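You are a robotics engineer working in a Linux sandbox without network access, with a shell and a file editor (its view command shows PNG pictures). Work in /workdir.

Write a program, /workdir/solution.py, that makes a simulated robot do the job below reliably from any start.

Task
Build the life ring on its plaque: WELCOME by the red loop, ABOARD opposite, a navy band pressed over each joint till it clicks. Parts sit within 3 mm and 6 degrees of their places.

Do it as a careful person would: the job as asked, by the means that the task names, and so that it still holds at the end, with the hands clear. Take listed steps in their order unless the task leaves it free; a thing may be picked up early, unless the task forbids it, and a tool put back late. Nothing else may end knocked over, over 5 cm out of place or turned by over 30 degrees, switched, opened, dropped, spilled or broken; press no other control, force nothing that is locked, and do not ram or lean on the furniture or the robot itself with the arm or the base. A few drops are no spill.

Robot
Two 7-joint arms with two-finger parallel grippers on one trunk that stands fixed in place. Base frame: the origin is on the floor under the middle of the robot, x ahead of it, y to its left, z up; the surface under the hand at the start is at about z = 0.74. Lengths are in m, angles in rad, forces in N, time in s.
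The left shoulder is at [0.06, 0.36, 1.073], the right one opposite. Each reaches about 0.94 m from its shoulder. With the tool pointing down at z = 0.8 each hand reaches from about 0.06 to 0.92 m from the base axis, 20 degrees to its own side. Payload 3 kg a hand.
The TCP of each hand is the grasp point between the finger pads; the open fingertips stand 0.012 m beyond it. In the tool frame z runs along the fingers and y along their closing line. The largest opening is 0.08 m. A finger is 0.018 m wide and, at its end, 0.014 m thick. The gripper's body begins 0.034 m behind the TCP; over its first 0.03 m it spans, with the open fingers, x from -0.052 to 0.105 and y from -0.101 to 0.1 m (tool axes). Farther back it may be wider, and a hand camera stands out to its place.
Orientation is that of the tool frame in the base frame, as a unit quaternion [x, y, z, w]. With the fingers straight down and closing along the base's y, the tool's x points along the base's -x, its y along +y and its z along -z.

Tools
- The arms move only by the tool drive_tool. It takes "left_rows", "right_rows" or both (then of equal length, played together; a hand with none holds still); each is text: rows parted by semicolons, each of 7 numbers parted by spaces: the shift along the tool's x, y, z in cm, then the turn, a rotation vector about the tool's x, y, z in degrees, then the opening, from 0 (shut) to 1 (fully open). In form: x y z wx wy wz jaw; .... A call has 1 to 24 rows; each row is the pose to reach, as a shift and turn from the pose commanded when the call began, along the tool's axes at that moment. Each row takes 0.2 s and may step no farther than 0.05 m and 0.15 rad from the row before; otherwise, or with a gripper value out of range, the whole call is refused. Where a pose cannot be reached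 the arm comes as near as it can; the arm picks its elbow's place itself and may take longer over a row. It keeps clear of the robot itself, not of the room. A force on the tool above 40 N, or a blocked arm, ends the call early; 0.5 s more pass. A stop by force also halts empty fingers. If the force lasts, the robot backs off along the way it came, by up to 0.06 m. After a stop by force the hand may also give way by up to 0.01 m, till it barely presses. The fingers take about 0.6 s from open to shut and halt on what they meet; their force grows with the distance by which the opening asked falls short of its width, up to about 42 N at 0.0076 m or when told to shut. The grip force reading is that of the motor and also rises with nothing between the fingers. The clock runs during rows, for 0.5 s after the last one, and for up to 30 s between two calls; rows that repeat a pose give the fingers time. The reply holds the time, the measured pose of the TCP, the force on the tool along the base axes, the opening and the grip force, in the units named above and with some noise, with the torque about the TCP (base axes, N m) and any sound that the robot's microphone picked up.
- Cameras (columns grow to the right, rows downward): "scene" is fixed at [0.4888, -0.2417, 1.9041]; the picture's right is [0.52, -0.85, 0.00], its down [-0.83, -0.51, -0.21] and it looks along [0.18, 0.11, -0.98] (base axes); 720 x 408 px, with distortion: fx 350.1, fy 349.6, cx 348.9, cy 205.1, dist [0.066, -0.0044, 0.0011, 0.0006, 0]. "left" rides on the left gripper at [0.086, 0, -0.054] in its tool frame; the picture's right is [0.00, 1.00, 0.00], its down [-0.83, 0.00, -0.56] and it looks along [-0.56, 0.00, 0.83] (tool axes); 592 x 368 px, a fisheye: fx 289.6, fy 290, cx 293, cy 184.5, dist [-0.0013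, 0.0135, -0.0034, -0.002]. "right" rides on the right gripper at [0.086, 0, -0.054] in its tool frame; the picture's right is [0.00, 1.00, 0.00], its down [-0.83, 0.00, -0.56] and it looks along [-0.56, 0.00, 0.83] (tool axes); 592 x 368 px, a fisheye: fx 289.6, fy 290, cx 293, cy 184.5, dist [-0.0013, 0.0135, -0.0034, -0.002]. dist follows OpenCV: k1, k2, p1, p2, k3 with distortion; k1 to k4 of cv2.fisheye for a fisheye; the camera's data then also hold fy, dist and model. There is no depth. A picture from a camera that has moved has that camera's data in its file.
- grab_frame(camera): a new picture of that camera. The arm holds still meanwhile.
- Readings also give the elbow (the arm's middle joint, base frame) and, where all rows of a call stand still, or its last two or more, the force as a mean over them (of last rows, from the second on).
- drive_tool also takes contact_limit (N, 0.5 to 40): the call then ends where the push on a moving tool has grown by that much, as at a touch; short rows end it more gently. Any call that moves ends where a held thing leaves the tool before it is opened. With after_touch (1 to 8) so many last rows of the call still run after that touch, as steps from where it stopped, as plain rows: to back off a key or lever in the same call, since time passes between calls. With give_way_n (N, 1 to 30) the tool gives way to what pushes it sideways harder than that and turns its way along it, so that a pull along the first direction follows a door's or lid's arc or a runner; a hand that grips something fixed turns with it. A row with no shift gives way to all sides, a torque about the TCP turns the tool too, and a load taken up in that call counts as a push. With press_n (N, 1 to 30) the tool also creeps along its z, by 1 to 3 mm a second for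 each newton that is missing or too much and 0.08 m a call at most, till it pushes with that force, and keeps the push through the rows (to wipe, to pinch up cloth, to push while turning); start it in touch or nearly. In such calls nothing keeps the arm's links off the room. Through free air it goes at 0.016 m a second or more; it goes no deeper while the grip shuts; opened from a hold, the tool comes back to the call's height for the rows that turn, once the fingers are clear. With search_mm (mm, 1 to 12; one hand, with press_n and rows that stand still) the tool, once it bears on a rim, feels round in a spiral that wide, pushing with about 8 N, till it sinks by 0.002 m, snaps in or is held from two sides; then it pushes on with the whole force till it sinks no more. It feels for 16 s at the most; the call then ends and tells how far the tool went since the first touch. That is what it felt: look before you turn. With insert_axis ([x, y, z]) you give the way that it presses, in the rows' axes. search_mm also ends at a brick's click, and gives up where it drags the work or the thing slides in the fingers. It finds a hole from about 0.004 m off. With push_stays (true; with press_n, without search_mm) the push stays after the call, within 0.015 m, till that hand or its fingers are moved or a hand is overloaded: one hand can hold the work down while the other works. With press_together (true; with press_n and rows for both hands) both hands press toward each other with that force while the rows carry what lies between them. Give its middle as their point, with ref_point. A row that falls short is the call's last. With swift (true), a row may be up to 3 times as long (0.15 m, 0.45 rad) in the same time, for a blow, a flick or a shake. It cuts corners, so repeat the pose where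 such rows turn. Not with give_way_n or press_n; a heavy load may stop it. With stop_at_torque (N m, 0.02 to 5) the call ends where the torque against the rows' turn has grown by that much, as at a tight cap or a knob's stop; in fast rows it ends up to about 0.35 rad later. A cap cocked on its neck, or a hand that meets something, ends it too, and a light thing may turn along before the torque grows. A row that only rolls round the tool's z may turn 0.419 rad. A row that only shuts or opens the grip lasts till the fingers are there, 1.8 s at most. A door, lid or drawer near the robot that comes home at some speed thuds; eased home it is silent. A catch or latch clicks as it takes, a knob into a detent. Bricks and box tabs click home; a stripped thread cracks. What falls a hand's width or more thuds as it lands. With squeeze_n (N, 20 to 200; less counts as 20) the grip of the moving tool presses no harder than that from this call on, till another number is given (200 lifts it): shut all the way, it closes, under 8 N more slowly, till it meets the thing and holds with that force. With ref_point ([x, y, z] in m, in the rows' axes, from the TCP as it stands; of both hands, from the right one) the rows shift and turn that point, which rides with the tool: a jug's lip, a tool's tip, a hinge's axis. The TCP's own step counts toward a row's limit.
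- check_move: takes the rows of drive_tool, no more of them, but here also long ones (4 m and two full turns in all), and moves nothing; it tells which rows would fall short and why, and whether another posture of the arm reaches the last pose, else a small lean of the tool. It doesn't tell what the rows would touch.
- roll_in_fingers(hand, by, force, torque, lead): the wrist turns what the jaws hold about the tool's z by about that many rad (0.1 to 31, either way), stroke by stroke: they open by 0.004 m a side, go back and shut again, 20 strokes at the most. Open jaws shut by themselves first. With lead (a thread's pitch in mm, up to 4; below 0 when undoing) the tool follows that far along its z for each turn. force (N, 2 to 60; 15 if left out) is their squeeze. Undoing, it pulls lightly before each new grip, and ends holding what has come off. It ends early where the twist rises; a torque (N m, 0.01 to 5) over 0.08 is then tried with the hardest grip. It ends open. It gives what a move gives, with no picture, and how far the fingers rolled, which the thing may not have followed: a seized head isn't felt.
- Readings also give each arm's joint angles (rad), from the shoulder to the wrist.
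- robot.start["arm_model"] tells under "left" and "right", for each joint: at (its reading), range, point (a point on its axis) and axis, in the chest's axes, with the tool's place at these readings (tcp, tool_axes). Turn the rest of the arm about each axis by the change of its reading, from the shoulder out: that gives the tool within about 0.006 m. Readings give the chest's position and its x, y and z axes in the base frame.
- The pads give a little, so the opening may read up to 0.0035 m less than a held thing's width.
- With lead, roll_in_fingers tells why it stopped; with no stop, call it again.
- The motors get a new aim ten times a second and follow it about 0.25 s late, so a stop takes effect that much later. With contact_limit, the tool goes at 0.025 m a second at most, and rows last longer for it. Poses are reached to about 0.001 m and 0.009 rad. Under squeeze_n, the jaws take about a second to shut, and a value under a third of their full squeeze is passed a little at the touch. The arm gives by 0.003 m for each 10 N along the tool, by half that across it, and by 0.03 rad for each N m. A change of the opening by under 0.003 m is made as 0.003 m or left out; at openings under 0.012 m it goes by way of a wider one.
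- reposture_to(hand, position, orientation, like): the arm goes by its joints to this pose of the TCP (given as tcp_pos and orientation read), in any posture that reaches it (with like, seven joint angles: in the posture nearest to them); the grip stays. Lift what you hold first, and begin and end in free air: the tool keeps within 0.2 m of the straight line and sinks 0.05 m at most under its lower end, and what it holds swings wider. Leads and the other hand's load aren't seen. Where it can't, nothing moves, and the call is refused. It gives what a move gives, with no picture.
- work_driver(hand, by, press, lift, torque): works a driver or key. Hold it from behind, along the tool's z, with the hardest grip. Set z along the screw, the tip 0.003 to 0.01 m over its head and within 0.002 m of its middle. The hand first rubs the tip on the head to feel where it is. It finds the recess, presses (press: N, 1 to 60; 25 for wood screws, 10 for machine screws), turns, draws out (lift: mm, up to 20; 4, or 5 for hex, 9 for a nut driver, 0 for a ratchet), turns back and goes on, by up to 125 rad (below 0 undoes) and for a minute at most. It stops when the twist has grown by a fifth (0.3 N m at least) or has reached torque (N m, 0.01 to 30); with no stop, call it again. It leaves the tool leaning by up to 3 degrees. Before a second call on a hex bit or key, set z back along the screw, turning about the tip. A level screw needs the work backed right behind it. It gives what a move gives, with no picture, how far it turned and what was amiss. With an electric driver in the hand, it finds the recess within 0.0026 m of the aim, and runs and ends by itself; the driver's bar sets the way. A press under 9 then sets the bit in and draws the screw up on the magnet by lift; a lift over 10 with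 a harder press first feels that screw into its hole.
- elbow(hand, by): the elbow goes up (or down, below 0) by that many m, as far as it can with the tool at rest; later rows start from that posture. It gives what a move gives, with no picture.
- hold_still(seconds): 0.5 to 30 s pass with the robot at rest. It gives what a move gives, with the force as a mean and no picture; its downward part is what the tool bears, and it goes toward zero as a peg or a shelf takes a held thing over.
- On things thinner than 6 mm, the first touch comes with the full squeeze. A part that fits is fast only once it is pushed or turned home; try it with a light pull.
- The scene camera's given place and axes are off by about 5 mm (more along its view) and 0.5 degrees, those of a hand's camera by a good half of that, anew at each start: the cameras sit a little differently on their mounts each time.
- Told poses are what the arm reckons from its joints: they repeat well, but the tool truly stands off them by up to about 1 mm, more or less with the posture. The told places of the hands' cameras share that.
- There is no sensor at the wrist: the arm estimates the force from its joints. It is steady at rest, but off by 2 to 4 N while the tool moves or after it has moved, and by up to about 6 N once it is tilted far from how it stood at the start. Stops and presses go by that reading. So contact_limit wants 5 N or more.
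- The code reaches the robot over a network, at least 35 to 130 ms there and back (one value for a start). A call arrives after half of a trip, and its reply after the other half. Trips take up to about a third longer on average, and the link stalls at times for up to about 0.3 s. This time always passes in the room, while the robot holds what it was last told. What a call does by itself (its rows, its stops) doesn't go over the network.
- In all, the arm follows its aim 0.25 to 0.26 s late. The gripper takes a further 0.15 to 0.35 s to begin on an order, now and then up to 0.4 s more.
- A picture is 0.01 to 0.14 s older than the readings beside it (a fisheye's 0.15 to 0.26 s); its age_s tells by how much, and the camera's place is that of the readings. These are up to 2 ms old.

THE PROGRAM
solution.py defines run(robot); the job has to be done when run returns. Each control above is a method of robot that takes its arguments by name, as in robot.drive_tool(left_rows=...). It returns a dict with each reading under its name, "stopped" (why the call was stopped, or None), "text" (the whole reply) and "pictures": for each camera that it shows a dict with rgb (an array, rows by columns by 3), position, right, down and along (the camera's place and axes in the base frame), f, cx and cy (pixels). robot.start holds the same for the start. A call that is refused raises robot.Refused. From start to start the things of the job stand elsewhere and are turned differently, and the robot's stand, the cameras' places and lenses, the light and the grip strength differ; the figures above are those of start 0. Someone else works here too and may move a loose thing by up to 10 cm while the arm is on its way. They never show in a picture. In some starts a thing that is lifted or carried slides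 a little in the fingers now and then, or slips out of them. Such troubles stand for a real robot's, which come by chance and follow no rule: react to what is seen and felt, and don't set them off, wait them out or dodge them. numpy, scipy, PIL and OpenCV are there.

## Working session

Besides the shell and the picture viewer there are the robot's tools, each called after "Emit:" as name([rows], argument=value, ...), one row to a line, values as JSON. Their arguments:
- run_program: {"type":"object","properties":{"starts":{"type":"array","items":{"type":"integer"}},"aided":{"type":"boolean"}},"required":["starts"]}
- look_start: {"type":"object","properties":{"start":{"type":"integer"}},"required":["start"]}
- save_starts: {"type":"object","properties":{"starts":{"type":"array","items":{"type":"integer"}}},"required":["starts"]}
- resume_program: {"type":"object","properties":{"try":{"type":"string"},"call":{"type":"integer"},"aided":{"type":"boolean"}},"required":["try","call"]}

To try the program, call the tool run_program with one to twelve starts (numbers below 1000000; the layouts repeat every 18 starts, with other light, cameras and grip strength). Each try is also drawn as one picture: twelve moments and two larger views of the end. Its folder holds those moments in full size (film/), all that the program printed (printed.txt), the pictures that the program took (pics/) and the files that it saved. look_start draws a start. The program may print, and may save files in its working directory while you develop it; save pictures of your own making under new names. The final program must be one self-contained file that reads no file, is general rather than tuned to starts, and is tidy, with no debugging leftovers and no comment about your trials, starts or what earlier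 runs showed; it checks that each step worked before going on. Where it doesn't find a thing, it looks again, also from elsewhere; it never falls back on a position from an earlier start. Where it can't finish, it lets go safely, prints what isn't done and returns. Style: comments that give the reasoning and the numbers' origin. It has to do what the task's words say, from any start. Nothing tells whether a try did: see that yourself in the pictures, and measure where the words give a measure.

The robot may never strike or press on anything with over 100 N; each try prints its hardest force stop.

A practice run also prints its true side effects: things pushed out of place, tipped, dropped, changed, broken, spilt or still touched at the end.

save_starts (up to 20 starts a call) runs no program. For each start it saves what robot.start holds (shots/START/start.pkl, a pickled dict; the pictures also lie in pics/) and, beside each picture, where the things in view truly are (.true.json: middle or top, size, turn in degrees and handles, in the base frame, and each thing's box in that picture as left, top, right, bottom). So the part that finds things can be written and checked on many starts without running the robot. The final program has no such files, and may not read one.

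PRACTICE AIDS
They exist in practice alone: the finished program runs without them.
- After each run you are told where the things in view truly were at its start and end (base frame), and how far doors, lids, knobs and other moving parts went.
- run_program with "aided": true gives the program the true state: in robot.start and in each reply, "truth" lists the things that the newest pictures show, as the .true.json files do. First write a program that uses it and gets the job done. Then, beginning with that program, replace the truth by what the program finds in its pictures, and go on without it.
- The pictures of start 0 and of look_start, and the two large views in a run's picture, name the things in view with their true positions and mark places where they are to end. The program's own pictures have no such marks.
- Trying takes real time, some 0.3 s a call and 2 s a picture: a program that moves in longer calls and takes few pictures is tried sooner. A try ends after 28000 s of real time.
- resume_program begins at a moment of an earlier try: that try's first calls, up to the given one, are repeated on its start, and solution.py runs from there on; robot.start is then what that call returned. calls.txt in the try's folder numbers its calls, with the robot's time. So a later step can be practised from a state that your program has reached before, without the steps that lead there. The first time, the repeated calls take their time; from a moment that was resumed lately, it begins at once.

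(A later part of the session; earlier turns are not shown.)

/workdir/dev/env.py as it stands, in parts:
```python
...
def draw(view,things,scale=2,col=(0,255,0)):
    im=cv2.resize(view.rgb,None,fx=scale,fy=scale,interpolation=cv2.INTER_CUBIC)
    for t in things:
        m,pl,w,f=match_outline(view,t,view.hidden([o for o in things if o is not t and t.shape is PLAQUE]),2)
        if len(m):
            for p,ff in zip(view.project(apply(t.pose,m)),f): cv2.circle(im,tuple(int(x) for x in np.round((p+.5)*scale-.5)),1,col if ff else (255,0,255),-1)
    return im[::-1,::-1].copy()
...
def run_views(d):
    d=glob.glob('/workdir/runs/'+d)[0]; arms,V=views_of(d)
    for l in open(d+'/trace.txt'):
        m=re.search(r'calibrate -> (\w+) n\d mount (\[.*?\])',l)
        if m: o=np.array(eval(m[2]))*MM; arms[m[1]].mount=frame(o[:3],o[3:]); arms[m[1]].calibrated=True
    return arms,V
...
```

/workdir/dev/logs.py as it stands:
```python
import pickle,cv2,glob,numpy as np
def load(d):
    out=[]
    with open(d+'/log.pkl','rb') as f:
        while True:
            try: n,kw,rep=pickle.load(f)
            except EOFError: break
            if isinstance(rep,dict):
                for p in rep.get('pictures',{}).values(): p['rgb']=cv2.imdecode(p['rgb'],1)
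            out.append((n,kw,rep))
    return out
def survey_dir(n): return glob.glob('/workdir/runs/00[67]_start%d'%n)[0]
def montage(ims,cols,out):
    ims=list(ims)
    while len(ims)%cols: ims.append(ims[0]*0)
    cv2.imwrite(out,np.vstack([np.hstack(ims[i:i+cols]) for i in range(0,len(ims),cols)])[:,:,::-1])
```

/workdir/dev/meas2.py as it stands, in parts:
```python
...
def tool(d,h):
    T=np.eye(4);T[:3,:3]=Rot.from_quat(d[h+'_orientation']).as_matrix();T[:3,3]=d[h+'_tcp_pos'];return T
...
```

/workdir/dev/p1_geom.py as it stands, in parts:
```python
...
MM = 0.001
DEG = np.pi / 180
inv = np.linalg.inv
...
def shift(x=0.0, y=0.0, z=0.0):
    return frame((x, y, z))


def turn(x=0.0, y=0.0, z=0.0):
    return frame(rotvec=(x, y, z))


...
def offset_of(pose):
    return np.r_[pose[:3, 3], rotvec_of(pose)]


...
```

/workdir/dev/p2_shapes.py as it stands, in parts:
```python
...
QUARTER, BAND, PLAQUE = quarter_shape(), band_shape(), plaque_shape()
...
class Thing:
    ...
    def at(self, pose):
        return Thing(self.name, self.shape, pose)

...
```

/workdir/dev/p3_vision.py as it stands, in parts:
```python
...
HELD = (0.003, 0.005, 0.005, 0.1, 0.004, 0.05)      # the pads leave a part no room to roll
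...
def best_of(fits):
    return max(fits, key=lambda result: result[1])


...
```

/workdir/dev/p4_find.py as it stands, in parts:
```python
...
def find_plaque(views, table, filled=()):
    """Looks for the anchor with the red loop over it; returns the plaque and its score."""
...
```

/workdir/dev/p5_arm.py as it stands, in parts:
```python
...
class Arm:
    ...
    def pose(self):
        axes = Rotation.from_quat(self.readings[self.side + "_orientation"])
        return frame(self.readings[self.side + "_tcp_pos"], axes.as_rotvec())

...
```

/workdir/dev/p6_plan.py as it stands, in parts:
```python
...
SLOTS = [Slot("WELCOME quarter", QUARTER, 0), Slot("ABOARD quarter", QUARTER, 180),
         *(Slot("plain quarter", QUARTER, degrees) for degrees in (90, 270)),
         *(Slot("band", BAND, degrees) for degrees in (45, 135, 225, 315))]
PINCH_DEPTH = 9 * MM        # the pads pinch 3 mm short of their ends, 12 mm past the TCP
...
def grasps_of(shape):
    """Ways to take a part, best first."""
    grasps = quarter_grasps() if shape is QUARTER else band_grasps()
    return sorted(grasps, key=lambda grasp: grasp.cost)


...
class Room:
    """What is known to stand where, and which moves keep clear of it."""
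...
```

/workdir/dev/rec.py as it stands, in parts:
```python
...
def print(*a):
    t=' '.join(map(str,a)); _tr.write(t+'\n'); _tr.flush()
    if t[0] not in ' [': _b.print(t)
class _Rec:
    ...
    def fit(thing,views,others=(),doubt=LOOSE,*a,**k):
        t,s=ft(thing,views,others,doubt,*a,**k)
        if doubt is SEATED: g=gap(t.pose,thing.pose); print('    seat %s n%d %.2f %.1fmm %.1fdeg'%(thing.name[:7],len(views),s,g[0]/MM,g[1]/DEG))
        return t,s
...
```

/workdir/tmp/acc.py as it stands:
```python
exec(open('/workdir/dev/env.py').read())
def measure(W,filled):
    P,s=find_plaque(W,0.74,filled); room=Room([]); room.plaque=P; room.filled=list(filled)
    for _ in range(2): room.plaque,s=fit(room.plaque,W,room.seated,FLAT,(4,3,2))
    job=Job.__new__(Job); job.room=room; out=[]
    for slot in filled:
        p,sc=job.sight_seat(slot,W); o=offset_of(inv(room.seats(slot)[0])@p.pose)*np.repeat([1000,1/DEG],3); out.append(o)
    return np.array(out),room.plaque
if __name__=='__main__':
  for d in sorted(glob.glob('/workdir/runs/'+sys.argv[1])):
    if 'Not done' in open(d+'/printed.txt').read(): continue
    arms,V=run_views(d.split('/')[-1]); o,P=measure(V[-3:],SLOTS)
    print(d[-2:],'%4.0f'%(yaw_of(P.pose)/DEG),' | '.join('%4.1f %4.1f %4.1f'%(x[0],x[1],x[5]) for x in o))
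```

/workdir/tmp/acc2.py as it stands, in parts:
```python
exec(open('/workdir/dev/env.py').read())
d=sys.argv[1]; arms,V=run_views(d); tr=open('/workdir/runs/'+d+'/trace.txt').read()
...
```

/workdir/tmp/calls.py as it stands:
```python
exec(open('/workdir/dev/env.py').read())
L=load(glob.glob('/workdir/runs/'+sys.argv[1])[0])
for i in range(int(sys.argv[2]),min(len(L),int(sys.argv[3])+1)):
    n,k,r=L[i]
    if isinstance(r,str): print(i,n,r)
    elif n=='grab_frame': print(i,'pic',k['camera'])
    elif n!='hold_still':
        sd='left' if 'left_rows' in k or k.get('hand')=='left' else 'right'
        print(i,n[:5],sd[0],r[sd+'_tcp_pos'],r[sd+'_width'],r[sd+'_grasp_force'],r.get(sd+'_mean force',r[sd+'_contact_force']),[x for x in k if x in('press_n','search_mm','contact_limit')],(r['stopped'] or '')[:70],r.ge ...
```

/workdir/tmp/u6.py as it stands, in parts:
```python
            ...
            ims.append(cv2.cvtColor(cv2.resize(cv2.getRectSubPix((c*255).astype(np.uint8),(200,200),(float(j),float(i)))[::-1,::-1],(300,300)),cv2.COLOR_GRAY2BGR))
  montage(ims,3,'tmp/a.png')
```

Emit:
run_program(starts=[53,55,56,57,58,59,60,61,62,63,64,65])

```text
start 53: the program ran to its end; ended at 746 s after 466 calls; force stops 0; side effects: none; picture: runs/028_start53/film.png
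truly, at the start (base frame, m): round plaque middle [0.746, -0.06, 0.753], turned -88.0 degrees; welcome ring quarter middle [0.865, 0.424, 0.762], turned -136.0 degrees; aboard ring quarter middle [0.683, 0.393, 0.763], turned 56.0 degrees; plain ring quarter middle [0.864, -0.494, 0.763], turned -156.0 degrees; plain ring quarter middle [0.686, -0.503, 0.763], turned -96.0 degrees; navy band middle [0.83, 0.178, 0.761], turned -84.0 degrees; navy band middle [0.638, 0.184, 0.753], turned -80.0 degrees; navy band middle [0.892, -0.267, 0.765], turned -52.0 degrees; navy band middle [0.704, -0.268, 0.761], turned -56.0 degrees; life ring parts board middle [0.752, 0.325, 0.744], turned -80.0 degrees; life ring parts board middle [0.795, -0.375, 0.744], turned -96.0 degrees
truly, at the end (base frame, m): round plaque middle [0.669, 0.018, 0.753], turned -84.0 degrees; welcome ring quarter middle [0.729, 0.025, 0.768], turned -84.0 degrees; aboard ring quarter middle [0.574, 0.007, 0.768], turned 96.0 degrees; plain ring quarter middle [0.642, 0.094, 0.768], turned 7.0 degrees; plain ring quarter middle [0.659, -0.062, 0.768], turned -174.0 degrees; navy band middle [0.705, 0.085, 0.77], turned -173.0 degrees; navy band middle [0.584, 0.07, 0.77], turned -84.0 degrees; navy band middle [0.596, -0.052, 0.77], turned 5.0 degrees; navy band middle [0.719, -0.038, 0.77], turned 96.0 degrees; life ring parts board middle [0.752, 0.325, 0.744], turned -80.0 degrees
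truly, parts that move: left small pail handle turns from 0 (shut) to 266 (open) degrees: -0 at the start, -0 to -0 on the way, -0 at the end
Looking again: the plaque is not where it was seen.
Looking again: something slipped from the left hand.
Looking again: something slipped from the left hand.
The life ring is built, and all its parts were seen in their places.

start 55: the program ran to its end; ended at 827 s after 526 calls; force stops 0; side effects: none; picture: runs/028_start55/film.png
truly, at the start (base frame, m): round plaque middle [0.783, -0.029, 0.753], turned -94.0 degrees; welcome ring quarter middle [0.855, 0.364, 0.761], turned 77.0 degrees; aboard ring quarter middle [0.676, 0.446, 0.763], turned -28.0 degrees; plain ring quarter middle [0.883, -0.502, 0.763], turned -128.0 degrees; plain ring quarter middle [0.724, -0.46, 0.763], turned -84.0 degrees; navy band middle [0.827, 0.158, 0.761], turned 12.0 degrees; navy band middle [0.664, 0.166, 0.765], turned 108.0 degrees; navy band middle [0.795, -0.203, 0.753], turned 14.0 degrees; navy band middle [0.708, -0.25, 0.765], turned -101.0 degrees; life ring parts board middle [0.732, 0.298, 0.744], turned -83.0 degrees; life ring parts board middle [0.78, -0.38, 0.744], turned -90.0 degrees
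truly, at the end (base frame, m): round plaque middle [0.779, -0.028, 0.753], turned -93.0 degrees; welcome ring quarter middle [0.838, -0.032, 0.768], turned -93.0 degrees; aboard ring quarter middle [0.683, -0.022, 0.768], turned 87.0 degrees; plain ring quarter middle [0.755, -0.106, 0.768], turned 176.0 degrees; plain ring quarter middle [0.765, 0.051, 0.768], turned -3.0 degrees; navy band middle [0.703, 0.039, 0.77], turned -93.0 degrees; navy band middle [0.825, 0.031, 0.77], turned -3.0 degrees; navy band middle [0.695, -0.084, 0.77], turned -4.0 degrees; navy band middle [0.818, -0.093, 0.77], turned -94.0 degrees; life ring parts board middle [0.732, 0.298, 0.744], turned -83.0 degrees
Looking again: something slipped from the left hand.
Looking again: something slipped from the right hand.
The life ring is built, and all its parts were seen in their places.

start 56: the program ran to its end; ended at 669 s after 403 calls; force stops 0; side effects: none; picture: runs/028_start56/film.png
truly, at the start (base frame, m): round plaque middle [0.617, 0.066, 0.753], turned -87.0 degrees; welcome ring quarter middle [0.662, 0.473, 0.763], turned -118.0 degrees; aboard ring quarter middle [0.51, 0.479, 0.761], turned -120.0 degrees; plain ring quarter middle [0.692, -0.347, 0.763], turned -57.0 degrees; plain ring quarter middle [0.562, -0.349, 0.763], turned 89.0 degrees; navy band middle [0.755, 0.27, 0.761], turned -26.0 degrees; navy band middle [0.609, 0.254, 0.761], turned 61.0 degrees; navy band middle [0.74, -0.213, 0.765], turned 179.0 degrees; navy band middle [0.598, -0.141, 0.761], turned -84.0 degrees; life ring parts board middle [0.646, -0.303, 0.744], turned -94.0 degrees; life ring parts board middle [0.64, 0.399, 0.744], turned -93.0 degrees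; leaflet middle [0.91, 0.065, 0.873], turned -90.0 degrees
truly, at the end (base frame, m): round plaque middle [0.599, 0.066, 0.753], turned -87.0 degrees; welcome ring quarter middle [0.659, 0.069, 0.768], turned -87.0 degrees; aboard ring quarter middle [0.502, 0.062, 0.768], turned 93.0 degrees; plain ring quarter middle [0.576, 0.144, 0.768], turned 2.0 degrees; plain ring quarter middle [0.584, -0.014, 0.768], turned -177.0 degrees; navy band middle [0.515, 0.124, 0.77], turned -87.0 degrees; navy band middle [0.639, 0.129, 0.77], turned 2.0 degrees; navy band middle [0.522, 0.0, 0.77], turned 2.0 degrees; navy band middle [0.645, 0.006, 0.77], turned -87.0 degrees; life ring parts board middle [0.646, -0.303, 0.744], turned -94.0 degrees; life ring parts board middle [0.64, 0.399, 0.744], turned -93.0 degrees
Looking again: something slipped from the right hand.
Looking again: something slipped from the right hand.
The life ring is built, and all its parts were seen in their places.

start 57: the program ran to its end; ended at 509 s after 338 calls; force stops 0; side effects: none; picture: runs/028_start57/film.png
truly, at the start (base frame, m): round plaque middle [0.667, -0.03, 0.753], turned 87.0 degrees; welcome ring quarter middle [0.867, 0.427, 0.763], turned -104.0 degrees; aboard ring quarter middle [0.676, 0.384, 0.763], turned -30.0 degrees; plain ring quarter middle [0.83, -0.505, 0.763], turned -21.0 degrees; plain ring quarter middle [0.673, -0.502, 0.763], turned 78.0 degrees; navy band middle [0.843, 0.164, 0.765], turned -167.0 degrees; navy band middle [0.66, 0.194, 0.761], turned -92.0 degrees; navy band middle [0.809, -0.363, 0.765], turned 0.0 degrees; navy band middle [0.687, -0.246, 0.761], turned -14.0 degrees; life ring parts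 board middle [0.777, 0.289, 0.744], turned -90.0 degrees; life ring parts board middle [0.74, -0.408, 0.744], turned -86.0 degrees
truly, at the end (base frame, m): round plaque middle [0.663, -0.028, 0.753], turned 87.0 degrees; welcome ring quarter middle [0.602, -0.025, 0.768], turned 87.0 degrees; aboard ring quarter middle [0.759, -0.033, 0.768], turned -93.0 degrees; plain ring quarter middle [0.685, 0.049, 0.768], turned -4.0 degrees; plain ring quarter middle [0.677, -0.108, 0.768], turned 176.0 degrees; navy band middle [0.622, 0.036, 0.77], turned 87.0 degrees; navy band middle [0.745, 0.029, 0.77], turned 176.0 degrees; navy band middle [0.616, -0.087, 0.77], turned 177.0 degrees; navy band middle [0.739, -0.094, 0.77], turned 86.0 degrees; life ring parts board middle [0.74, -0.408, 0.744], turned -86.0 degrees
truly, parts that move: left small pail handle turns from 0 (shut) to 266 (open) degrees: -0 at the start, -0 to -0 on the way, -0 at the end
The life ring is built, and all its parts were seen in their places.

start 58: the program ran to its end; ended at 562 s after 374 calls; force stops 0; side effects: none; picture: runs/028_start58/film.png
truly, at the start (base frame, m): round plaque middle [0.752, -0.043, 0.753], turned -88.0 degrees; welcome ring quarter middle [0.858, 0.324, 0.763], turned -22.0 degrees; aboard ring quarter middle [0.667, 0.393, 0.763], turned 77.0 degrees; plain ring quarter middle [0.858, -0.469, 0.763], turned -99.0 degrees; plain ring quarter middle [0.693, -0.435, 0.763], turned -2.0 degrees; navy band middle [0.835, 0.192, 0.761], turned -83.0 degrees; navy band middle [0.677, 0.267, 0.765], turned -100.0 degrees; navy band middle [0.849, -0.264, 0.765], turned -44.0 degrees; navy band middle [0.723, -0.304, 0.765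], turned 169.0 degrees; life ring parts board middle [0.803, -0.4, 0.744], turned -99.0 degrees; life ring parts board middle [0.756, 0.35, 0.744], turned -92.0 degrees
truly, at the end (base frame, m): round plaque middle [0.747, -0.041, 0.753], turned -91.0 degrees; welcome ring quarter middle [0.807, -0.041, 0.768], turned -91.0 degrees; aboard ring quarter middle [0.652, -0.041, 0.768], turned 89.0 degrees; plain ring quarter middle [0.729, 0.038, 0.768], turned 0.0 degrees; plain ring quarter middle [0.728, -0.119, 0.768], turned 179.0 degrees; navy band middle [0.669, 0.021, 0.77], turned 89.0 degrees; navy band middle [0.791, 0.021, 0.77], turned 180.0 degrees; navy band middle [0.666, -0.101, 0.77], turned 178.0 degrees; navy band middle [0.79, -0.103, 0.77], turned -91.0 degrees; life ring parts board middle [0.756, 0.35, 0.744], turned -92.0 degrees
The life ring is built, and all its parts were seen in their places.

start 59: the program ran to its end; ended at 814 s after 526 calls; force stops 0; side effects: none; picture: runs/028_start59/film.png
truly, at the start (base frame, m): round plaque middle [0.647, 0.059, 0.753], turned -88.0 degrees; welcome ring quarter middle [0.78, 0.457, 0.763], turned 132.0 degrees; aboard ring quarter middle [0.599, 0.46, 0.763], turned 143.0 degrees; plain ring quarter middle [0.785, -0.372, 0.763], turned -125.0 degrees; plain ring quarter middle [0.603, -0.418, 0.763], turned -153.0 degrees; navy band middle [0.726, 0.325, 0.765], turned -58.0 degrees; navy band middle [0.582, 0.274, 0.761], turned 110.0 degrees; navy band middle [0.81, -0.187, 0.761], turned 161.0 degrees; navy band middle [0.596, -0.129, 0.761], turned -159.0 degrees; life ring parts board middle [0.699, -0.274, 0.744], turned -87.0 degrees; life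 ring parts board middle [0.703, 0.418, 0.744], turned -93.0 degrees
truly, at the end (base frame, m): round plaque middle [0.643, 0.055, 0.753], turned -88.0 degrees; welcome ring quarter middle [0.703, 0.058, 0.768], turned -87.0 degrees; aboard ring quarter middle [0.547, 0.052, 0.768], turned 93.0 degrees; plain ring quarter middle [0.621, 0.133, 0.768], turned 2.0 degrees; plain ring quarter middle [0.628, -0.024, 0.768], turned -179.0 degrees; navy band middle [0.56, 0.115, 0.77], turned 93.0 degrees; navy band middle [0.684, 0.119, 0.77], turned 2.0 degrees; navy band middle [0.689, -0.005, 0.77], turned -88.0 degrees; navy band middle [0.566, -0.009, 0.77], turned 0.0 degrees; life ring parts board middle [0.699, -0.274, 0.744], turned -87.0 degrees; shredded paper tuft middle [0.378, -0.716, 0.983], turned -60.0 degrees; life ring parts board middle [0.703, 0.418, 0.744], turned -93.0 degrees; left small pail handle middle [0.397, -0.758, 0.929], turned to -0.0 degrees (shut 0.0, open 266.0)
truly, parts that move: left small pail handle turns from 0 (shut) to 266 (open) degrees: -0 at the start, -0 to -0 on the way, -0 at the end
Looking again: the band has shifted in the fingers.
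The life ring is built, and all its parts were seen in their places.

start 60: the program ran to its end; ended at 695 s after 438 calls; force stops 0; side effects: none; picture: runs/028_start60/film.png
truly, at the start (base frame, m): round plaque middle [0.718, 0.03, 0.753], turned -77.0 degrees; welcome ring quarter middle [0.836, 0.519, 0.763], turned 45.0 degrees; aboard ring quarter middle [0.655, 0.471, 0.763], turned -49.0 degrees; plain ring quarter middle [0.839, -0.407, 0.761], turned 129.0 degrees; plain ring quarter middle [0.629, -0.44, 0.763], turned -94.0 degrees; navy band middle [0.749, 0.261, 0.765], turned -161.0 degrees; navy band middle [0.629, 0.276, 0.761], turned 146.0 degrees; navy band middle [0.706, -0.177, 0.761], turned -173.0 degrees; navy band middle [0.632, -0.183, 0.761], turned -177.0 degrees; life ring parts board middle [0.697, -0.329, 0.744], turned -83.0 degrees; life ring parts board middle [0.73, 0.369, 0.744], turned -89.0 degrees
truly, at the end (base frame, m): round plaque middle [0.713, 0.029, 0.753], turned -78.0 degrees; welcome ring quarter middle [0.771, 0.042, 0.768], turned -78.0 degrees; aboard ring quarter middle [0.62, 0.009, 0.768], turned 102.0 degrees; plain ring quarter middle [0.678, 0.102, 0.768], turned 13.0 degrees; plain ring quarter middle [0.711, -0.052, 0.768], turned -169.0 degrees; navy band middle [0.623, 0.073, 0.77], turned 102.0 degrees; navy band middle [0.742, 0.099, 0.77], turned 13.0 degrees; navy band middle [0.768, -0.022, 0.77], turned -78.0 degrees; navy band middle [0.647, -0.047, 0.77], turned 12.0 degrees; life ring parts board middle [0.697, -0.329, 0.744], turned -83.0 degrees; life ring parts board middle [0.73, 0.369, 0.744], turned -89.0 degrees
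Looking again: something slipped from the right hand.
Looking again: something slipped from the left hand.
The life ring is built, and all its parts were seen in their places.

start 61: the program ran to its end; ended at 444 s after 299 calls; force stops 0; side effects: none; picture: runs/028_start61/film.png
truly, at the start (base frame, m): round plaque middle [0.699, 0.006, 0.753], turned -97.0 degrees; welcome ring quarter middle [0.792, 0.416, 0.763], turned -87.0 degrees; aboard ring quarter middle [0.655, 0.456, 0.763], turned 35.0 degrees; plain ring quarter middle [0.854, -0.447, 0.763], turned 81.0 degrees; plain ring quarter middle [0.673, -0.406, 0.763], turned 93.0 degrees; navy band middle [0.794, 0.261, 0.765], turned -132.0 degrees; navy band middle [0.642, 0.247, 0.765], turned -60.0 degrees; navy band middle [0.849, -0.304, 0.765], turned 108.0 degrees; navy band middle [0.715, -0.232, 0.765], turned -142.0 degrees; life ring parts board middle [0.729, 0.353, 0.744], turned -87.0 degrees; life ring parts board middle [0.754, -0.332, 0.744], turned -97.0 degrees
truly, at the end (base frame, m): round plaque middle [0.696, 0.004, 0.753], turned -97.0 degrees; welcome ring quarter middle [0.755, -0.004, 0.768], turned -98.0 degrees; aboard ring quarter middle [0.601, 0.018, 0.768], turned 83.0 degrees; plain ring quarter middle [0.687, 0.085, 0.768], turned -7.0 degrees; plain ring quarter middle [0.667, -0.071, 0.768], turned 172.0 degrees; navy band middle [0.746, 0.06, 0.77], turned 173.0 degrees; navy band middle [0.625, 0.077, 0.77], turned 82.0 degrees; navy band middle [0.608, -0.045, 0.77], turned 172.0 degrees; navy band middle [0.73, -0.063, 0.77], turned -98.0 degrees; life ring parts board middle [0.729, 0.353, 0.744], turned -87.0 degrees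; life ring parts board middle [0.754, -0.332, 0.744], turned -97.0 degrees
The life ring is built, and all its parts were seen in their places.

start 62: the program ran to its end; ended at 429 s after 277 calls; force stops 0; side effects: none; picture: runs/028_start62/film.png
truly, at the start (base frame, m): round plaque middle [0.598, 0.056, 0.753], turned -88.0 degrees; welcome ring quarter middle [0.674, 0.53, 0.763], turned 100.0 degrees; aboard ring quarter middle [0.528, 0.512, 0.763], turned 94.0 degrees; plain ring quarter middle [0.655, -0.418, 0.763], turned 96.0 degrees; plain ring quarter middle [0.535, -0.409, 0.763], turned -69.0 degrees; navy band middle [0.7, 0.376, 0.765], turned -62.0 degrees; navy band middle [0.543, 0.273, 0.765], turned -47.0 degrees; navy band middle [0.737, -0.148, 0.761], turned -48.0 degrees; navy band middle [0.517, -0.172, 0.765], turned -138.0 degrees; life ring parts board middle [0.613, -0.283, 0.744], turned -88.0 degrees; life ring parts board middle [0.607, 0.421, 0.744], turned -76.0 degrees
truly, at the end (base frame, m): round plaque middle [0.598, 0.056, 0.753], turned -88.0 degrees; welcome ring quarter middle [0.658, 0.057, 0.768], turned -88.0 degrees; aboard ring quarter middle [0.501, 0.053, 0.768], turned 91.0 degrees; plain ring quarter middle [0.577, 0.133, 0.768], turned 2.0 degrees; plain ring quarter middle [0.582, -0.024, 0.768], turned -178.0 degrees; navy band middle [0.64, 0.118, 0.77], turned 2.0 degrees; navy band middle [0.516, 0.115, 0.77], turned -88.0 degrees; navy band middle [0.644, -0.005, 0.77], turned 92.0 degrees; navy band middle [0.52, -0.009, 0.77], turned 2.0 degrees; life ring parts board middle [0.613, -0.283, 0.744], turned -88.0 degrees; life ring parts board middle [0.607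, 0.421, 0.744], turned -76.0 degrees
The life ring is built, and all its parts were seen in their places.

start 63: the program ran to its end; ended at 577 s after 374 calls; force stops 0; side effects: none; picture: runs/028_start63/film.png
truly, at the start (base frame, m): round plaque middle [0.738, 0.007, 0.753], turned 92.0 degrees; welcome ring quarter middle [0.844, 0.44, 0.763], turned -69.0 degrees; aboard ring quarter middle [0.68, 0.441, 0.763], turned 68.0 degrees; plain ring quarter middle [0.81, -0.434, 0.763], turned 140.0 degrees; plain ring quarter middle [0.68, -0.449, 0.763], turned 92.0 degrees; navy band middle [0.895, 0.32, 0.765], turned 99.0 degrees; navy band middle [0.762, 0.325, 0.765], turned -137.0 degrees; navy band middle [0.847, -0.271, 0.761], turned 142.0 degrees; navy band middle [0.662, -0.247, 0.765], turned -124.0 degrees; life ring parts board middle [0.729, -0.315, 0.744], turned -91.0 degrees; life ring parts board middle [0.769, 0.367, 0.744], turned -68.0 degrees
truly, at the end (base frame, m): round plaque middle [0.734, 0.007, 0.753], turned 92.0 degrees; welcome ring quarter middle [0.673, 0.006, 0.768], turned 92.0 degrees; aboard ring quarter middle [0.83, 0.01, 0.768], turned -88.0 degrees; plain ring quarter middle [0.749, 0.087, 0.768], turned 2.0 degrees; plain ring quarter middle [0.754, -0.071, 0.768], turned -179.0 degrees; navy band middle [0.688, 0.069, 0.77], turned -88.0 degrees; navy band middle [0.812, 0.072, 0.77], turned -178.0 degrees; navy band middle [0.692, -0.055, 0.77], turned 1.0 degrees; navy band middle [0.815, -0.052, 0.77], turned -88.0 degrees; life ring parts board middle [0.729, -0.315, 0.744], turned -91.0 degrees
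truly, parts that move: left small pail handle turns from 0 (shut) to 266 (open) degrees: -0 at the start, -0 to -0 on the way, -0 at the end
The life ring is built, and all its parts were seen in their places.

start 64: the program ran to its end; ended at 707 s after 472 calls; force stops 0; side effects: none; picture: runs/028_start64/film.png
truly, at the start (base frame, m): round plaque middle [0.668, -0.031, 0.753], turned 94.0 degrees; welcome ring quarter middle [0.799, 0.359, 0.762], turned 30.0 degrees; aboard ring quarter middle [0.557, 0.395, 0.763], turned 3.0 degrees; plain ring quarter middle [0.775, -0.452, 0.763], turned -151.0 degrees; plain ring quarter middle [0.596, -0.396, 0.763], turned -155.0 degrees; navy band middle [0.758, 0.168, 0.761], turned -79.0 degrees; navy band middle [0.594, 0.296, 0.765], turned 86.0 degrees; navy band middle [0.808, -0.315, 0.761], turned -22.0 degrees; navy band middle [0.673, -0.236, 0.765], turned 86.0 degrees; life ring parts board middle [0.665, 0.326, 0.744], turned -97.0 degrees; life ring parts board middle [0.691, -0.36, 0.744], turned -93.0 degrees
truly, at the end (base frame, m): round plaque middle [0.66, -0.031, 0.753], turned 98.0 degrees; welcome ring quarter middle [0.6, -0.039, 0.768], turned 99.0 degrees; aboard ring quarter middle [0.755, -0.016, 0.768], turned -80.0 degrees; plain ring quarter middle [0.666, 0.05, 0.768], turned 8.0 degrees; plain ring quarter middle [0.689, -0.106, 0.768], turned -172.0 degrees; navy band middle [0.729, 0.042, 0.77], turned -171.0 degrees; navy band middle [0.608, 0.025, 0.77], turned -82.0 degrees; navy band middle [0.626, -0.098, 0.77], turned -173.0 degrees; navy band middle [0.749, -0.08, 0.77], turned 99.0 degrees; life ring parts board middle [0.665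, 0.326, 0.744], turned -97.0 degrees; life ring parts board middle [0.691, -0.36, 0.744], turned -93.0 degrees
Looking again: the plaque is not where it was seen.
Looking again: the plaque is not where it was seen.
The life ring is built, and all its parts were seen in their places.

start 65: the program ran to its end; ended at 660 s after 396 calls; force stops 0; side effects: none; picture: runs/028_start65/film.png
truly, at the start (base frame, m): round plaque middle [0.608, 0.043, 0.753], turned 98.0 degrees; welcome ring quarter middle [0.826, 0.5, 0.762], turned -161.0 degrees; aboard ring quarter middle [0.611, 0.339, 0.763], turned -3.0 degrees; plain ring quarter middle [0.818, -0.339, 0.763], turned -86.0 degrees; plain ring quarter middle [0.676, -0.35, 0.763], turned 16.0 degrees; navy band middle [0.787, 0.332, 0.765], turned -50.0 degrees; navy band middle [0.664, 0.25, 0.765], turned 63.0 degrees; navy band middle [0.766, -0.187, 0.765], turned -3.0 degrees; navy band middle [0.626, -0.218, 0.761], turned 9.0 degrees; life ring parts board middle [0.749, -0.283, 0.744], turned -86.0 degrees; life ring parts board middle [0.696, 0.385, 0.744], turned -91.0 degrees
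truly, at the end (base frame, m): round plaque middle [0.604, 0.037, 0.753], turned 100.0 degrees; welcome ring quarter middle [0.544, 0.027, 0.768], turned 100.0 degrees; aboard ring quarter middle [0.698, 0.053, 0.768], turned -80.0 degrees; plain ring quarter middle [0.608, 0.118, 0.768], turned 9.0 degrees; plain ring quarter middle [0.635, -0.038, 0.768], turned -170.0 degrees; navy band middle [0.55, 0.091, 0.77], turned -81.0 degrees; navy band middle [0.671, 0.111, 0.77], turned 9.0 degrees; navy band middle [0.693, -0.01, 0.77], turned 100.0 degrees; navy band middle [0.571, -0.031, 0.77], turned -170.0 degrees; life ring parts board middle [0.696, 0.385, 0.744], turned -91.0 degrees; life ring parts board middle [0.749, -0.283, 0.744], turned -86.0 degrees; left small pail handle middle [0.447, -0.758, 0.929], turned to -0.0 degrees (shut 0.0, open 266.0)
truly, parts that move: left small pail handle turns from 0 (shut) to 266 (open) degrees: -0 at the start, -0 to -0 on the way, -0 at the end
Looking again: something slipped from the right hand.
The life ring is built, and all its parts were seen in their places.
```

```bash
cd /workdir && cp solution.py tmp/solution_028.py; python3 tmp/acc.py '028_*'; for s in 53 64; do grep -B3 "plaque is not" runs/028_start$s/trace.txt | cut -c1-130; done; grep -B4 -A3 "shifted" runs/028_start59/trace.txt | cut -c1-170; grep -c take_hold runs/028*/trace.txt | tr '\n' ' '
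```

```text
53    7 -0.5  0.3 -0.1 | -0.6  0.4 -0.2 | -0.1 -0.3  0.2 |  0.1  0.0 -0.0 | -0.4  0.6  0.5 | -1.3 -0.1 -0.3 | -0.7 -0.8 -0.8 | -1.3 -0.2 -0.1
55   -3 -0.7  0.1 -0.1 | -0.5 -0.3  0.2 |  0.2 -0.0  0.0 | -0.0  0.2 -0.1 | -0.8  0.5  0.4 | -0.1 -1.1  0.2 | -1.0 -0.9 -0.6 | -1.1 -0.7 -0.8
56    4  0.2 -0.1  0.1 |  0.5 -0.8  0.4 |  0.4  0.7 -0.3 |  0.5  0.5 -0.3 | -1.2 -0.4 -0.5 |  0.7  0.0  0.3 | -0.7 -0.1 -0.6 | -0.5 -0.4 -0.5
57  177  0.7 -0.4  0.2 | -0.5 -0.0  0.0 |  0.4  0.2 -0.1 |  0.4  0.8 -0.4 | -0.7 -0.9 -0.2 | -0.7 -1.0 -0.8 | -1.6  0.2 -0.5 |  0.5  0.1 -0.2
58   -0 -0.5  0.1 -0.1 | -0.4  0.7 -0.3 |  0.1 -0.4  0.2 |  0.1  0.3 -0.1 | -0.3  0.4  0.2 | -1.6 -0.1 -0.3 | -0.3 -1.0 -1.1 | -0.9 -0.8 -0.6
59    2 -0.3 -0.2  0.1 | -0.2 -0.9  0.5 |  0.4  0.5 -0.3 |  0.3  0.3 -0.2 | -1.0  0.6 -0.6 |  0.9 -0.4  0.2 | -1.1 -0.9 -1.6 | -0.5 -0.0 -0.1
60   12 -0.4  0.3 -0.1 | -0.6  0.2 -0.1 | -0.2 -0.3  0.2 |  0.1  0.1 -0.0 | -0.5  0.9  0.6 | -1.3 -0.2  0.2 | -0.6 -0.8 -0.3 | -1.2 -0.1 -0.5
61   -7 -0.5 -0.4  0.2 | -0.5 -0.5  0.2 | -0.0  0.2 -0.1 | -0.2  0.4 -0.2 | -1.0  0.5  0.6 | -0.1 -1.1 -0.5 | -1.2 -1.3 -0.2 | -0.6 -1.0 -0.4
62    2 -0.1 -0.9  0.4 |  0.5  0.3 -0.2 | -0.5 -0.1  0.1 |  0.2  0.2 -0.1 | -0.9 -0.3  0.4 | -0.8 -0.2 -0.1 | -0.5  0.1  0.2 |  0.2 -0.1  0.1
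63 -178  0.7 -0.4  0.2 | -0.6 -0.2  0.1 | -0.1 -0.1  0.0 |  0.3  0.2 -0.1 | -0.3 -0.7 -0.3 | -1.1 -0.5 -0.1 | -0.7  0.8  0.4 |  0.3 -0.1 -0.3
64 -172 -0.5 -0.6  0.3 | -0.0 -1.0  0.5 |  0.6  0.4 -0.2 |  0.6  0.7 -0.3 | -0.5  0.4 -1.2 |  0.4  0.9  0.2 | -0.9  0.5  0.2 | -0.1 -0.7 -0.2
65 -170  0.7 -0.3  0.1 | -0.6 -0.4  0.2 |  1.0  0.1 -0.0 |  0.3  1.1 -0.6 |  0.2 -0.3  0.0 | -0.5 -0.8 -0.2 | -1.7  0.1 -0.4 |  0.3  0.2 -0.4
[52 75s] slide_plaque [627.3, -0.6, 754.3] [-0.1, 0.0, 1.8]
[52 75s] take_hold right plaque cost 0.0 
    refit plaque 0.10 d=[-4.7, -4.6, 4.4, -0.0, -0.0, -8.0] 
Looking again: the plaque is not where it was seen.
[64 104s] take_hold right plaque cost 0.0 
    refit plaque 1.00 d=[0.0, -0.2, -0.4, 0.0, 0.0, -0.0] 
    refit plaque 0.16 d=[0.6, -6.1, -0.3, 0.0, -0.0, -3.4] 
Looking again: the plaque is not where it was seen.
--
    refit plaque 0.98 d=[0.8, 0.6, 0.1, 0.0, -0.0, -0.2] 
    refit plaque 1.00 d=[0.4, -0.0, 0.2, 0.0, 0.0, -0.1] 
    refit plaque 0.60 d=[19.7, -14.0, 9.7, 0.0, 0.0, 6.0] 
Looking again: the plaque is not where it was seen.
  [245 374s drive_tool] stopped in row 7 (right hand): TOUCH 
  [246 375s drive_tool] stopped in row 1 (right hand): TOUCH 
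  [247 376s drive_tool] stopped in row 3 (right hand): TOUCH 
    refit band(held) 0.59 d=[3.7, -18.1, -10.0, -12.4, 2.1, -6.1] 
Looking again: the band has shifted in the fingers.
[250 380s] set_down right
  [251 382s reposture_to] stopped (right hand): the held thing left the tool 
[279 418s] survey -> ba[489.2, -70.0, 772.1] [-7.4, -0.3, -45.9]; ba[809.5, -189.9, 744.8] [-10.6, -0.6, 26.8]
runs/028_start53/trace.txt:18 runs/028_start55/trace.txt:22 runs/028_start56/trace.txt:12 runs/028_start57/trace.txt:14 runs/028_start58/trace.txt:17 runs/028_start59/trace.txt:24 runs/028_start60/trace.txt:16 runs/028_start61/trace.txt:10 runs/028_start62/trace.txt:8 runs/028_start63/trace.txt:17 runs/028_start64/trace.txt:18 runs/028_start65/trace.txt:12 
```

View /workdir/runs/028_start53/film.png

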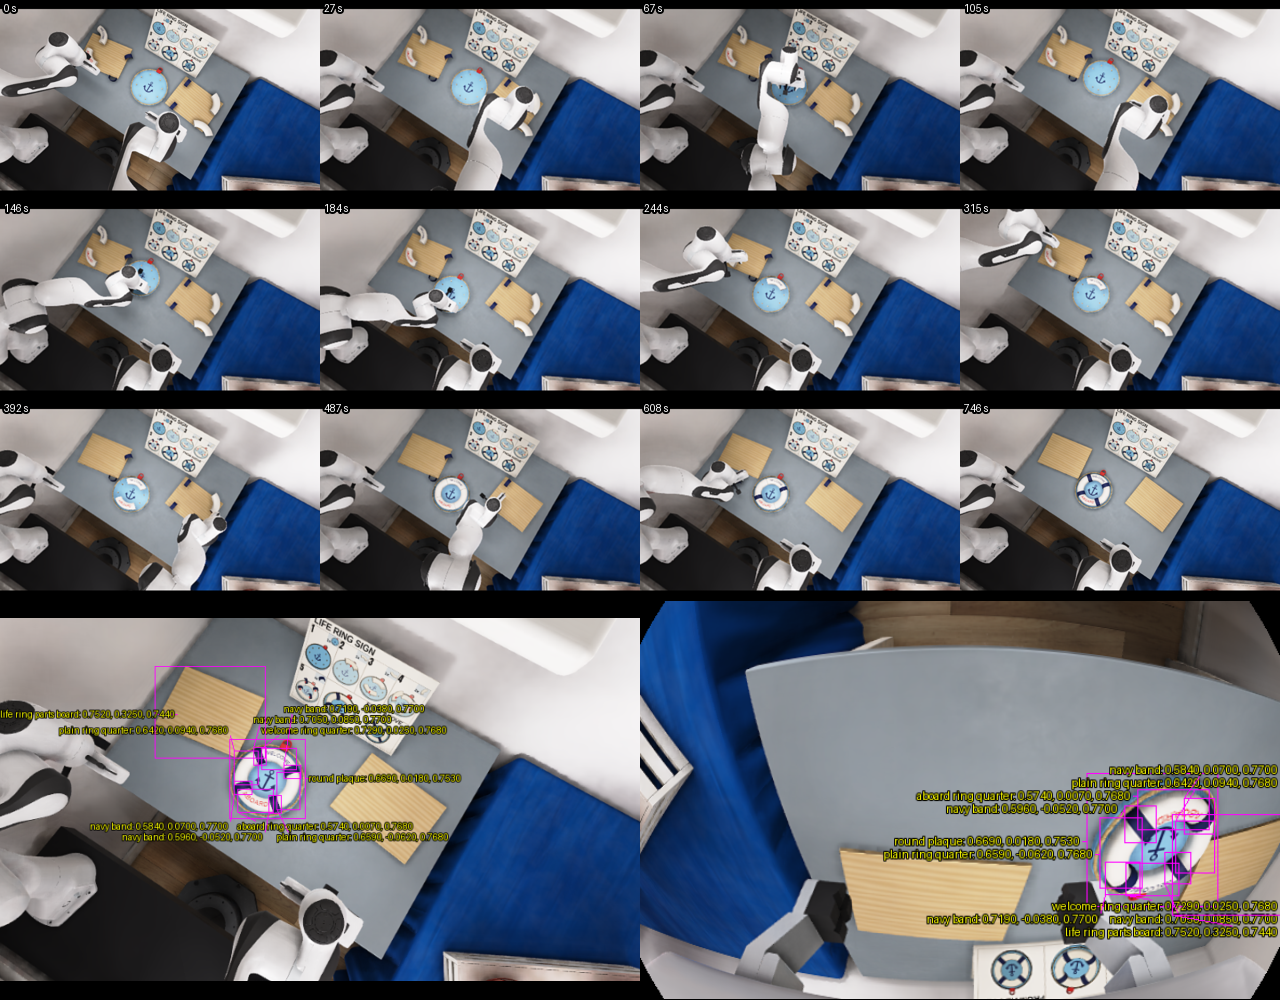

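```bash
cd /workdir && awk '/^\[2[0-3][0-9] /,/shifted/' runs/028_start59/trace.txt | tail -32 | cut -c1-140; python3 tmp/calls.py 028_start59 228 252 | cut -c1-130; grep -E "^\[" runs/028_start59/trace.txt | awk -F'[][ ]' '$2>278' | cut -c1-60 | tr '\n' ';'
```

```text
[200 302s] fit_part left band  135
    refit band(held) 0.96 d=[0.0, 0.1, 0.1, 0.2, 0.0, 0.3] 
    refit plaque 1.00 d=[0.4, -0.0, -0.2, 0.0, 0.0, -0.0] 
    refit band(held) 0.98 d=[-0.0, 0.0, -0.0, 0.0, 0.0, -0.1] 
    refit plaque 1.00 d=[-0.2, -0.3, -0.0, 0.0, -0.0, 0.0] 
  [208 314s drive_tool] stopped in row 3 (left hand): TOUCH 
  [209 316s drive_tool]  {'heard': 'snap'}
    refit plaque 1.00 d=[-0.0, 0.3, -0.2, 0.0, -0.0, 0.1] 
    seat band n1 0.78 0.5mm 0.4deg
[213 321s] take_hold right band cost 2.0
    refit band 0.96 d=[-1.0, 0.0, 2.0, 0.2, 3.2, -0.2] [595.7, -133.1, 747.1] [-13.7, 0.1, 65.9]
    refit band 0.98 d=[0.3, 0.4, -0.9, 0.1, -1.3, 0.2] [595.4, -132.9, 746.1] [-12.4, 0.2, 66.1]
    refit band(held) 1.00 d=[-0.0, -0.1, 0.5, -0.7, -0.0, 0.2] 
[224 339s] set_down right 
[228 347s] take_hold right band cost 0.0
    refit band 0.95 d=[0.2, -0.3, 0.3, -1.2, 0.6, 1.4] [500.3, -180.0, 741.5] [-0.6, -1.2, 61.4]
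    refit band 0.90 d=[-0.0, 0.3, -0.2, 1.9, -0.8, 1.0] [500.0, -179.9, 741.3] [0.2, 0.7, 62.3]
    refit band(held) 1.00 d=[0.1, -0.2, 0.3, -0.1, 0.0, 0.1] 
[238 361s] fit_part right band  225
    refit band(held) 0.96 d=[-0.0, -0.0, -0.0, -0.0, 0.0, -0.1] 
    refit plaque 0.97 d=[0.3, -1.2, 1.4, -0.0, -0.0, -0.3] 
    refit band(held) 0.67 d=[-0.4, 8.4, -4.1, -12.5, 20.8, 0.3] 
    refit plaque 1.00 d=[0.1, -0.1, 0.4, -0.0, -0.0, 0.2] 
  [245 374s drive_tool] stopped in row 7 (right hand): TOUCH 
  [246 375s drive_tool] stopped in row 1 (right hand): TOUCH 
  [247 376s drive_tool] stopped in row 3 (right hand): TOUCH 
    refit band(held) 0.59 d=[3.7, -18.1, -10.0, -12.4, 2.1, -6.1] 
Looking again: the band has shifted in the fingers.
228 drive r [0.5006, -0.1804, 0.8439] 0.039 0.0 [-0.96, 1.0, -2.27] []  
229 drive r [0.5006, -0.1804, 0.8438] 0.0679 0.1 [-0.79, 0.91, -2.29] []  
230 repos r [0.5003, -0.1797, 0.8304] 0.0679 0.1 [-2.6, -0.1, -2.4] []  
232 pic right
233 drive r [0.4993, -0.1797, 0.7956] 0.0679 0.1 [-1.5, 0.44, -1.05] ['contact_limit']  
234 pic right
235 drive r [0.5003, -0.179, 0.7603] 0.0679 0.1 [-2.06, -0.94, 0.09] ['contact_limit']  
236 drive r [0.5003, -0.179, 0.7603] 0.0517 40.1 [-2.22, -1.12, 0.17] []  
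237 drive r [0.4999, -0.1792, 0.8181] 0.0517 40.2 [-2.65, -0.27, -2.7] []  
238 pic right
239 repos r [0.5332, -0.0241, 0.8173] 0.0517 40.1 [-2.0, -0.2, -0.8] []  
241 pic right
242 drive r [0.5339, -0.025, 0.8092] 0.0486 39.8 [-0.45, 0.15, 0.58] []  
243 drive r [0.534, -0.0249, 0.7911] 0.0486 39.9 [-2.63, -2.05, 0.59] ['contact_limit']  
244 pic right
245 drive r [0.5319, -0.0108, 0.7922] 0.0484 39.9 [-3.1, 1.2, -2.4] ['contact_limit'] stopped in row 7 (right hand): the force on 
246 drive r [0.532, -0.0104, 0.7912] 0.0484 39.7 [-2.7, -0.2, -0.8] ['contact_limit'] stopped in row 1 (right hand): the force on 
247 drive r [0.5313, -0.011, 0.7922] 0.0484 40.2 [3.05, 1.86, -3.56] ['contact_limit'] stopped in row 3 (right hand): the force on
248 pic right
249 drive l [0.42, 0.3302, 1.0303] 0.0796 0.0 [0.32, 1.51, -1.05] []  
250 drive r [0.5309, -0.0108, 0.826] 0.0484 39.2 [-3.77, 0.72, -1.06] []  
251 repos r [0.4514, -0.0918, 0.8167] 0.0173 0.1 [-2.3, -0.3, -2.5] [] stopped (right hand): the held thing left the tool; the com
[279 418s] survey -> ba[489.2, -70.0, 772.1] [-7.4, -0.3, -4;[279 418s] take_hold right band cost 10.7;[289 441s] set_down right ;[293 450s] take_hold right band cost 10.7;[303 462s] set_down right ;[307 471s] take_hold right band cost 10.7;[317 483s] set_down right ;[321 492s] take_hold right band cost 11.3;[331 508s] set_down right ;[335 516s] take_hold right band cost 11.3;[345 528s] set_down right ;[349 537s] take_hold right band cost 12.0;[359 554s] set_down right ;[363 561s] take_hold right band cost 12.0;[373 573s] set_down right ;[377 580s] take_hold right band cost 12.0;[381 587s] take_hold right band cost 10.0;[390 602s] set_down right ;[396 615s] take_hold right band cost 7.5;[407 631s] set_down right ;[411 642s] take_hold right band cost 0.0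;[421 655s] fit_part right band  225;[434 674s] take_hold right band cost 3.1;[444 688s] set_down right ;[448 698s] take_hold right band cost 0.0;[458 712s] fit_part right band  315;[471 729s] true_up;[481 743s] take_hold left plaque cost 0.0 ;[503 777s] slide_plaque [628.8, 58.4, 753.8] [0.0, -0.1, 4.3;[503 777s] take_hold left plaque cost 0.0 ;[515 795s] true_up;
```

```bash
cd /workdir && cat > tmp/q.py <<'E'
exec(open('/workdir/dev/env.py').read())
arms,V=run_views('028_start59'); ims=[]
P,_=find_plaque([v for v in V if v.n in (213,241,244)],0.74,SLOTS[:4]); room=Room([]); room.plaque=P; room.filled=SLOTS[:4]
g=grasps_of(BAND)[0]; load=Thing('band',BAND,inv(g.shut))
for v in V:
    if v.n in (241,244,248):
        R=[]
        for z in (0,-6,-12):
            for sw in (0,-20,20):
                t,s=fit(load.at(v.tool@shift(z=PINCH_DEPTH)@turn(y=sw*DEG)@shift(z=-PINCH_DEPTH)@load.pose@shift(z=z*MM)),[v],room.seated,HELD,(14,10,7,4,3,2)); R.append((t,s))
        t,s=best_of(R); print(v.n,np.round([r[1] for r in R],2),np.round(offset_of(inv(v.tool@load.pose)@t.pose)*np.repeat([1000,1/DEG],3),1))
        ims.append(draw(v,[t],1))
montage(ims,2,'tmp/a.png')
E
python3 tmp/q.py
```

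```text
241 [0.96 0.66 0.96 0.55 0.31 0.45 0.29 0.18 0.28] [ 0.1 -0.3  0.3 -0.1  0.  -0.1]
244 [0.33 0.35 0.33 0.76 0.58 0.43 0.61 0.49 0.63] [-0.3  0.9 -9.1  1.3  0.  -3.5]
248 [0.21 0.41 0.34 0.58 0.61 0.48 0.45 0.59 0.54] [ -0.5  -1.5  -7.7 -17.7   0.6   3.1]
```

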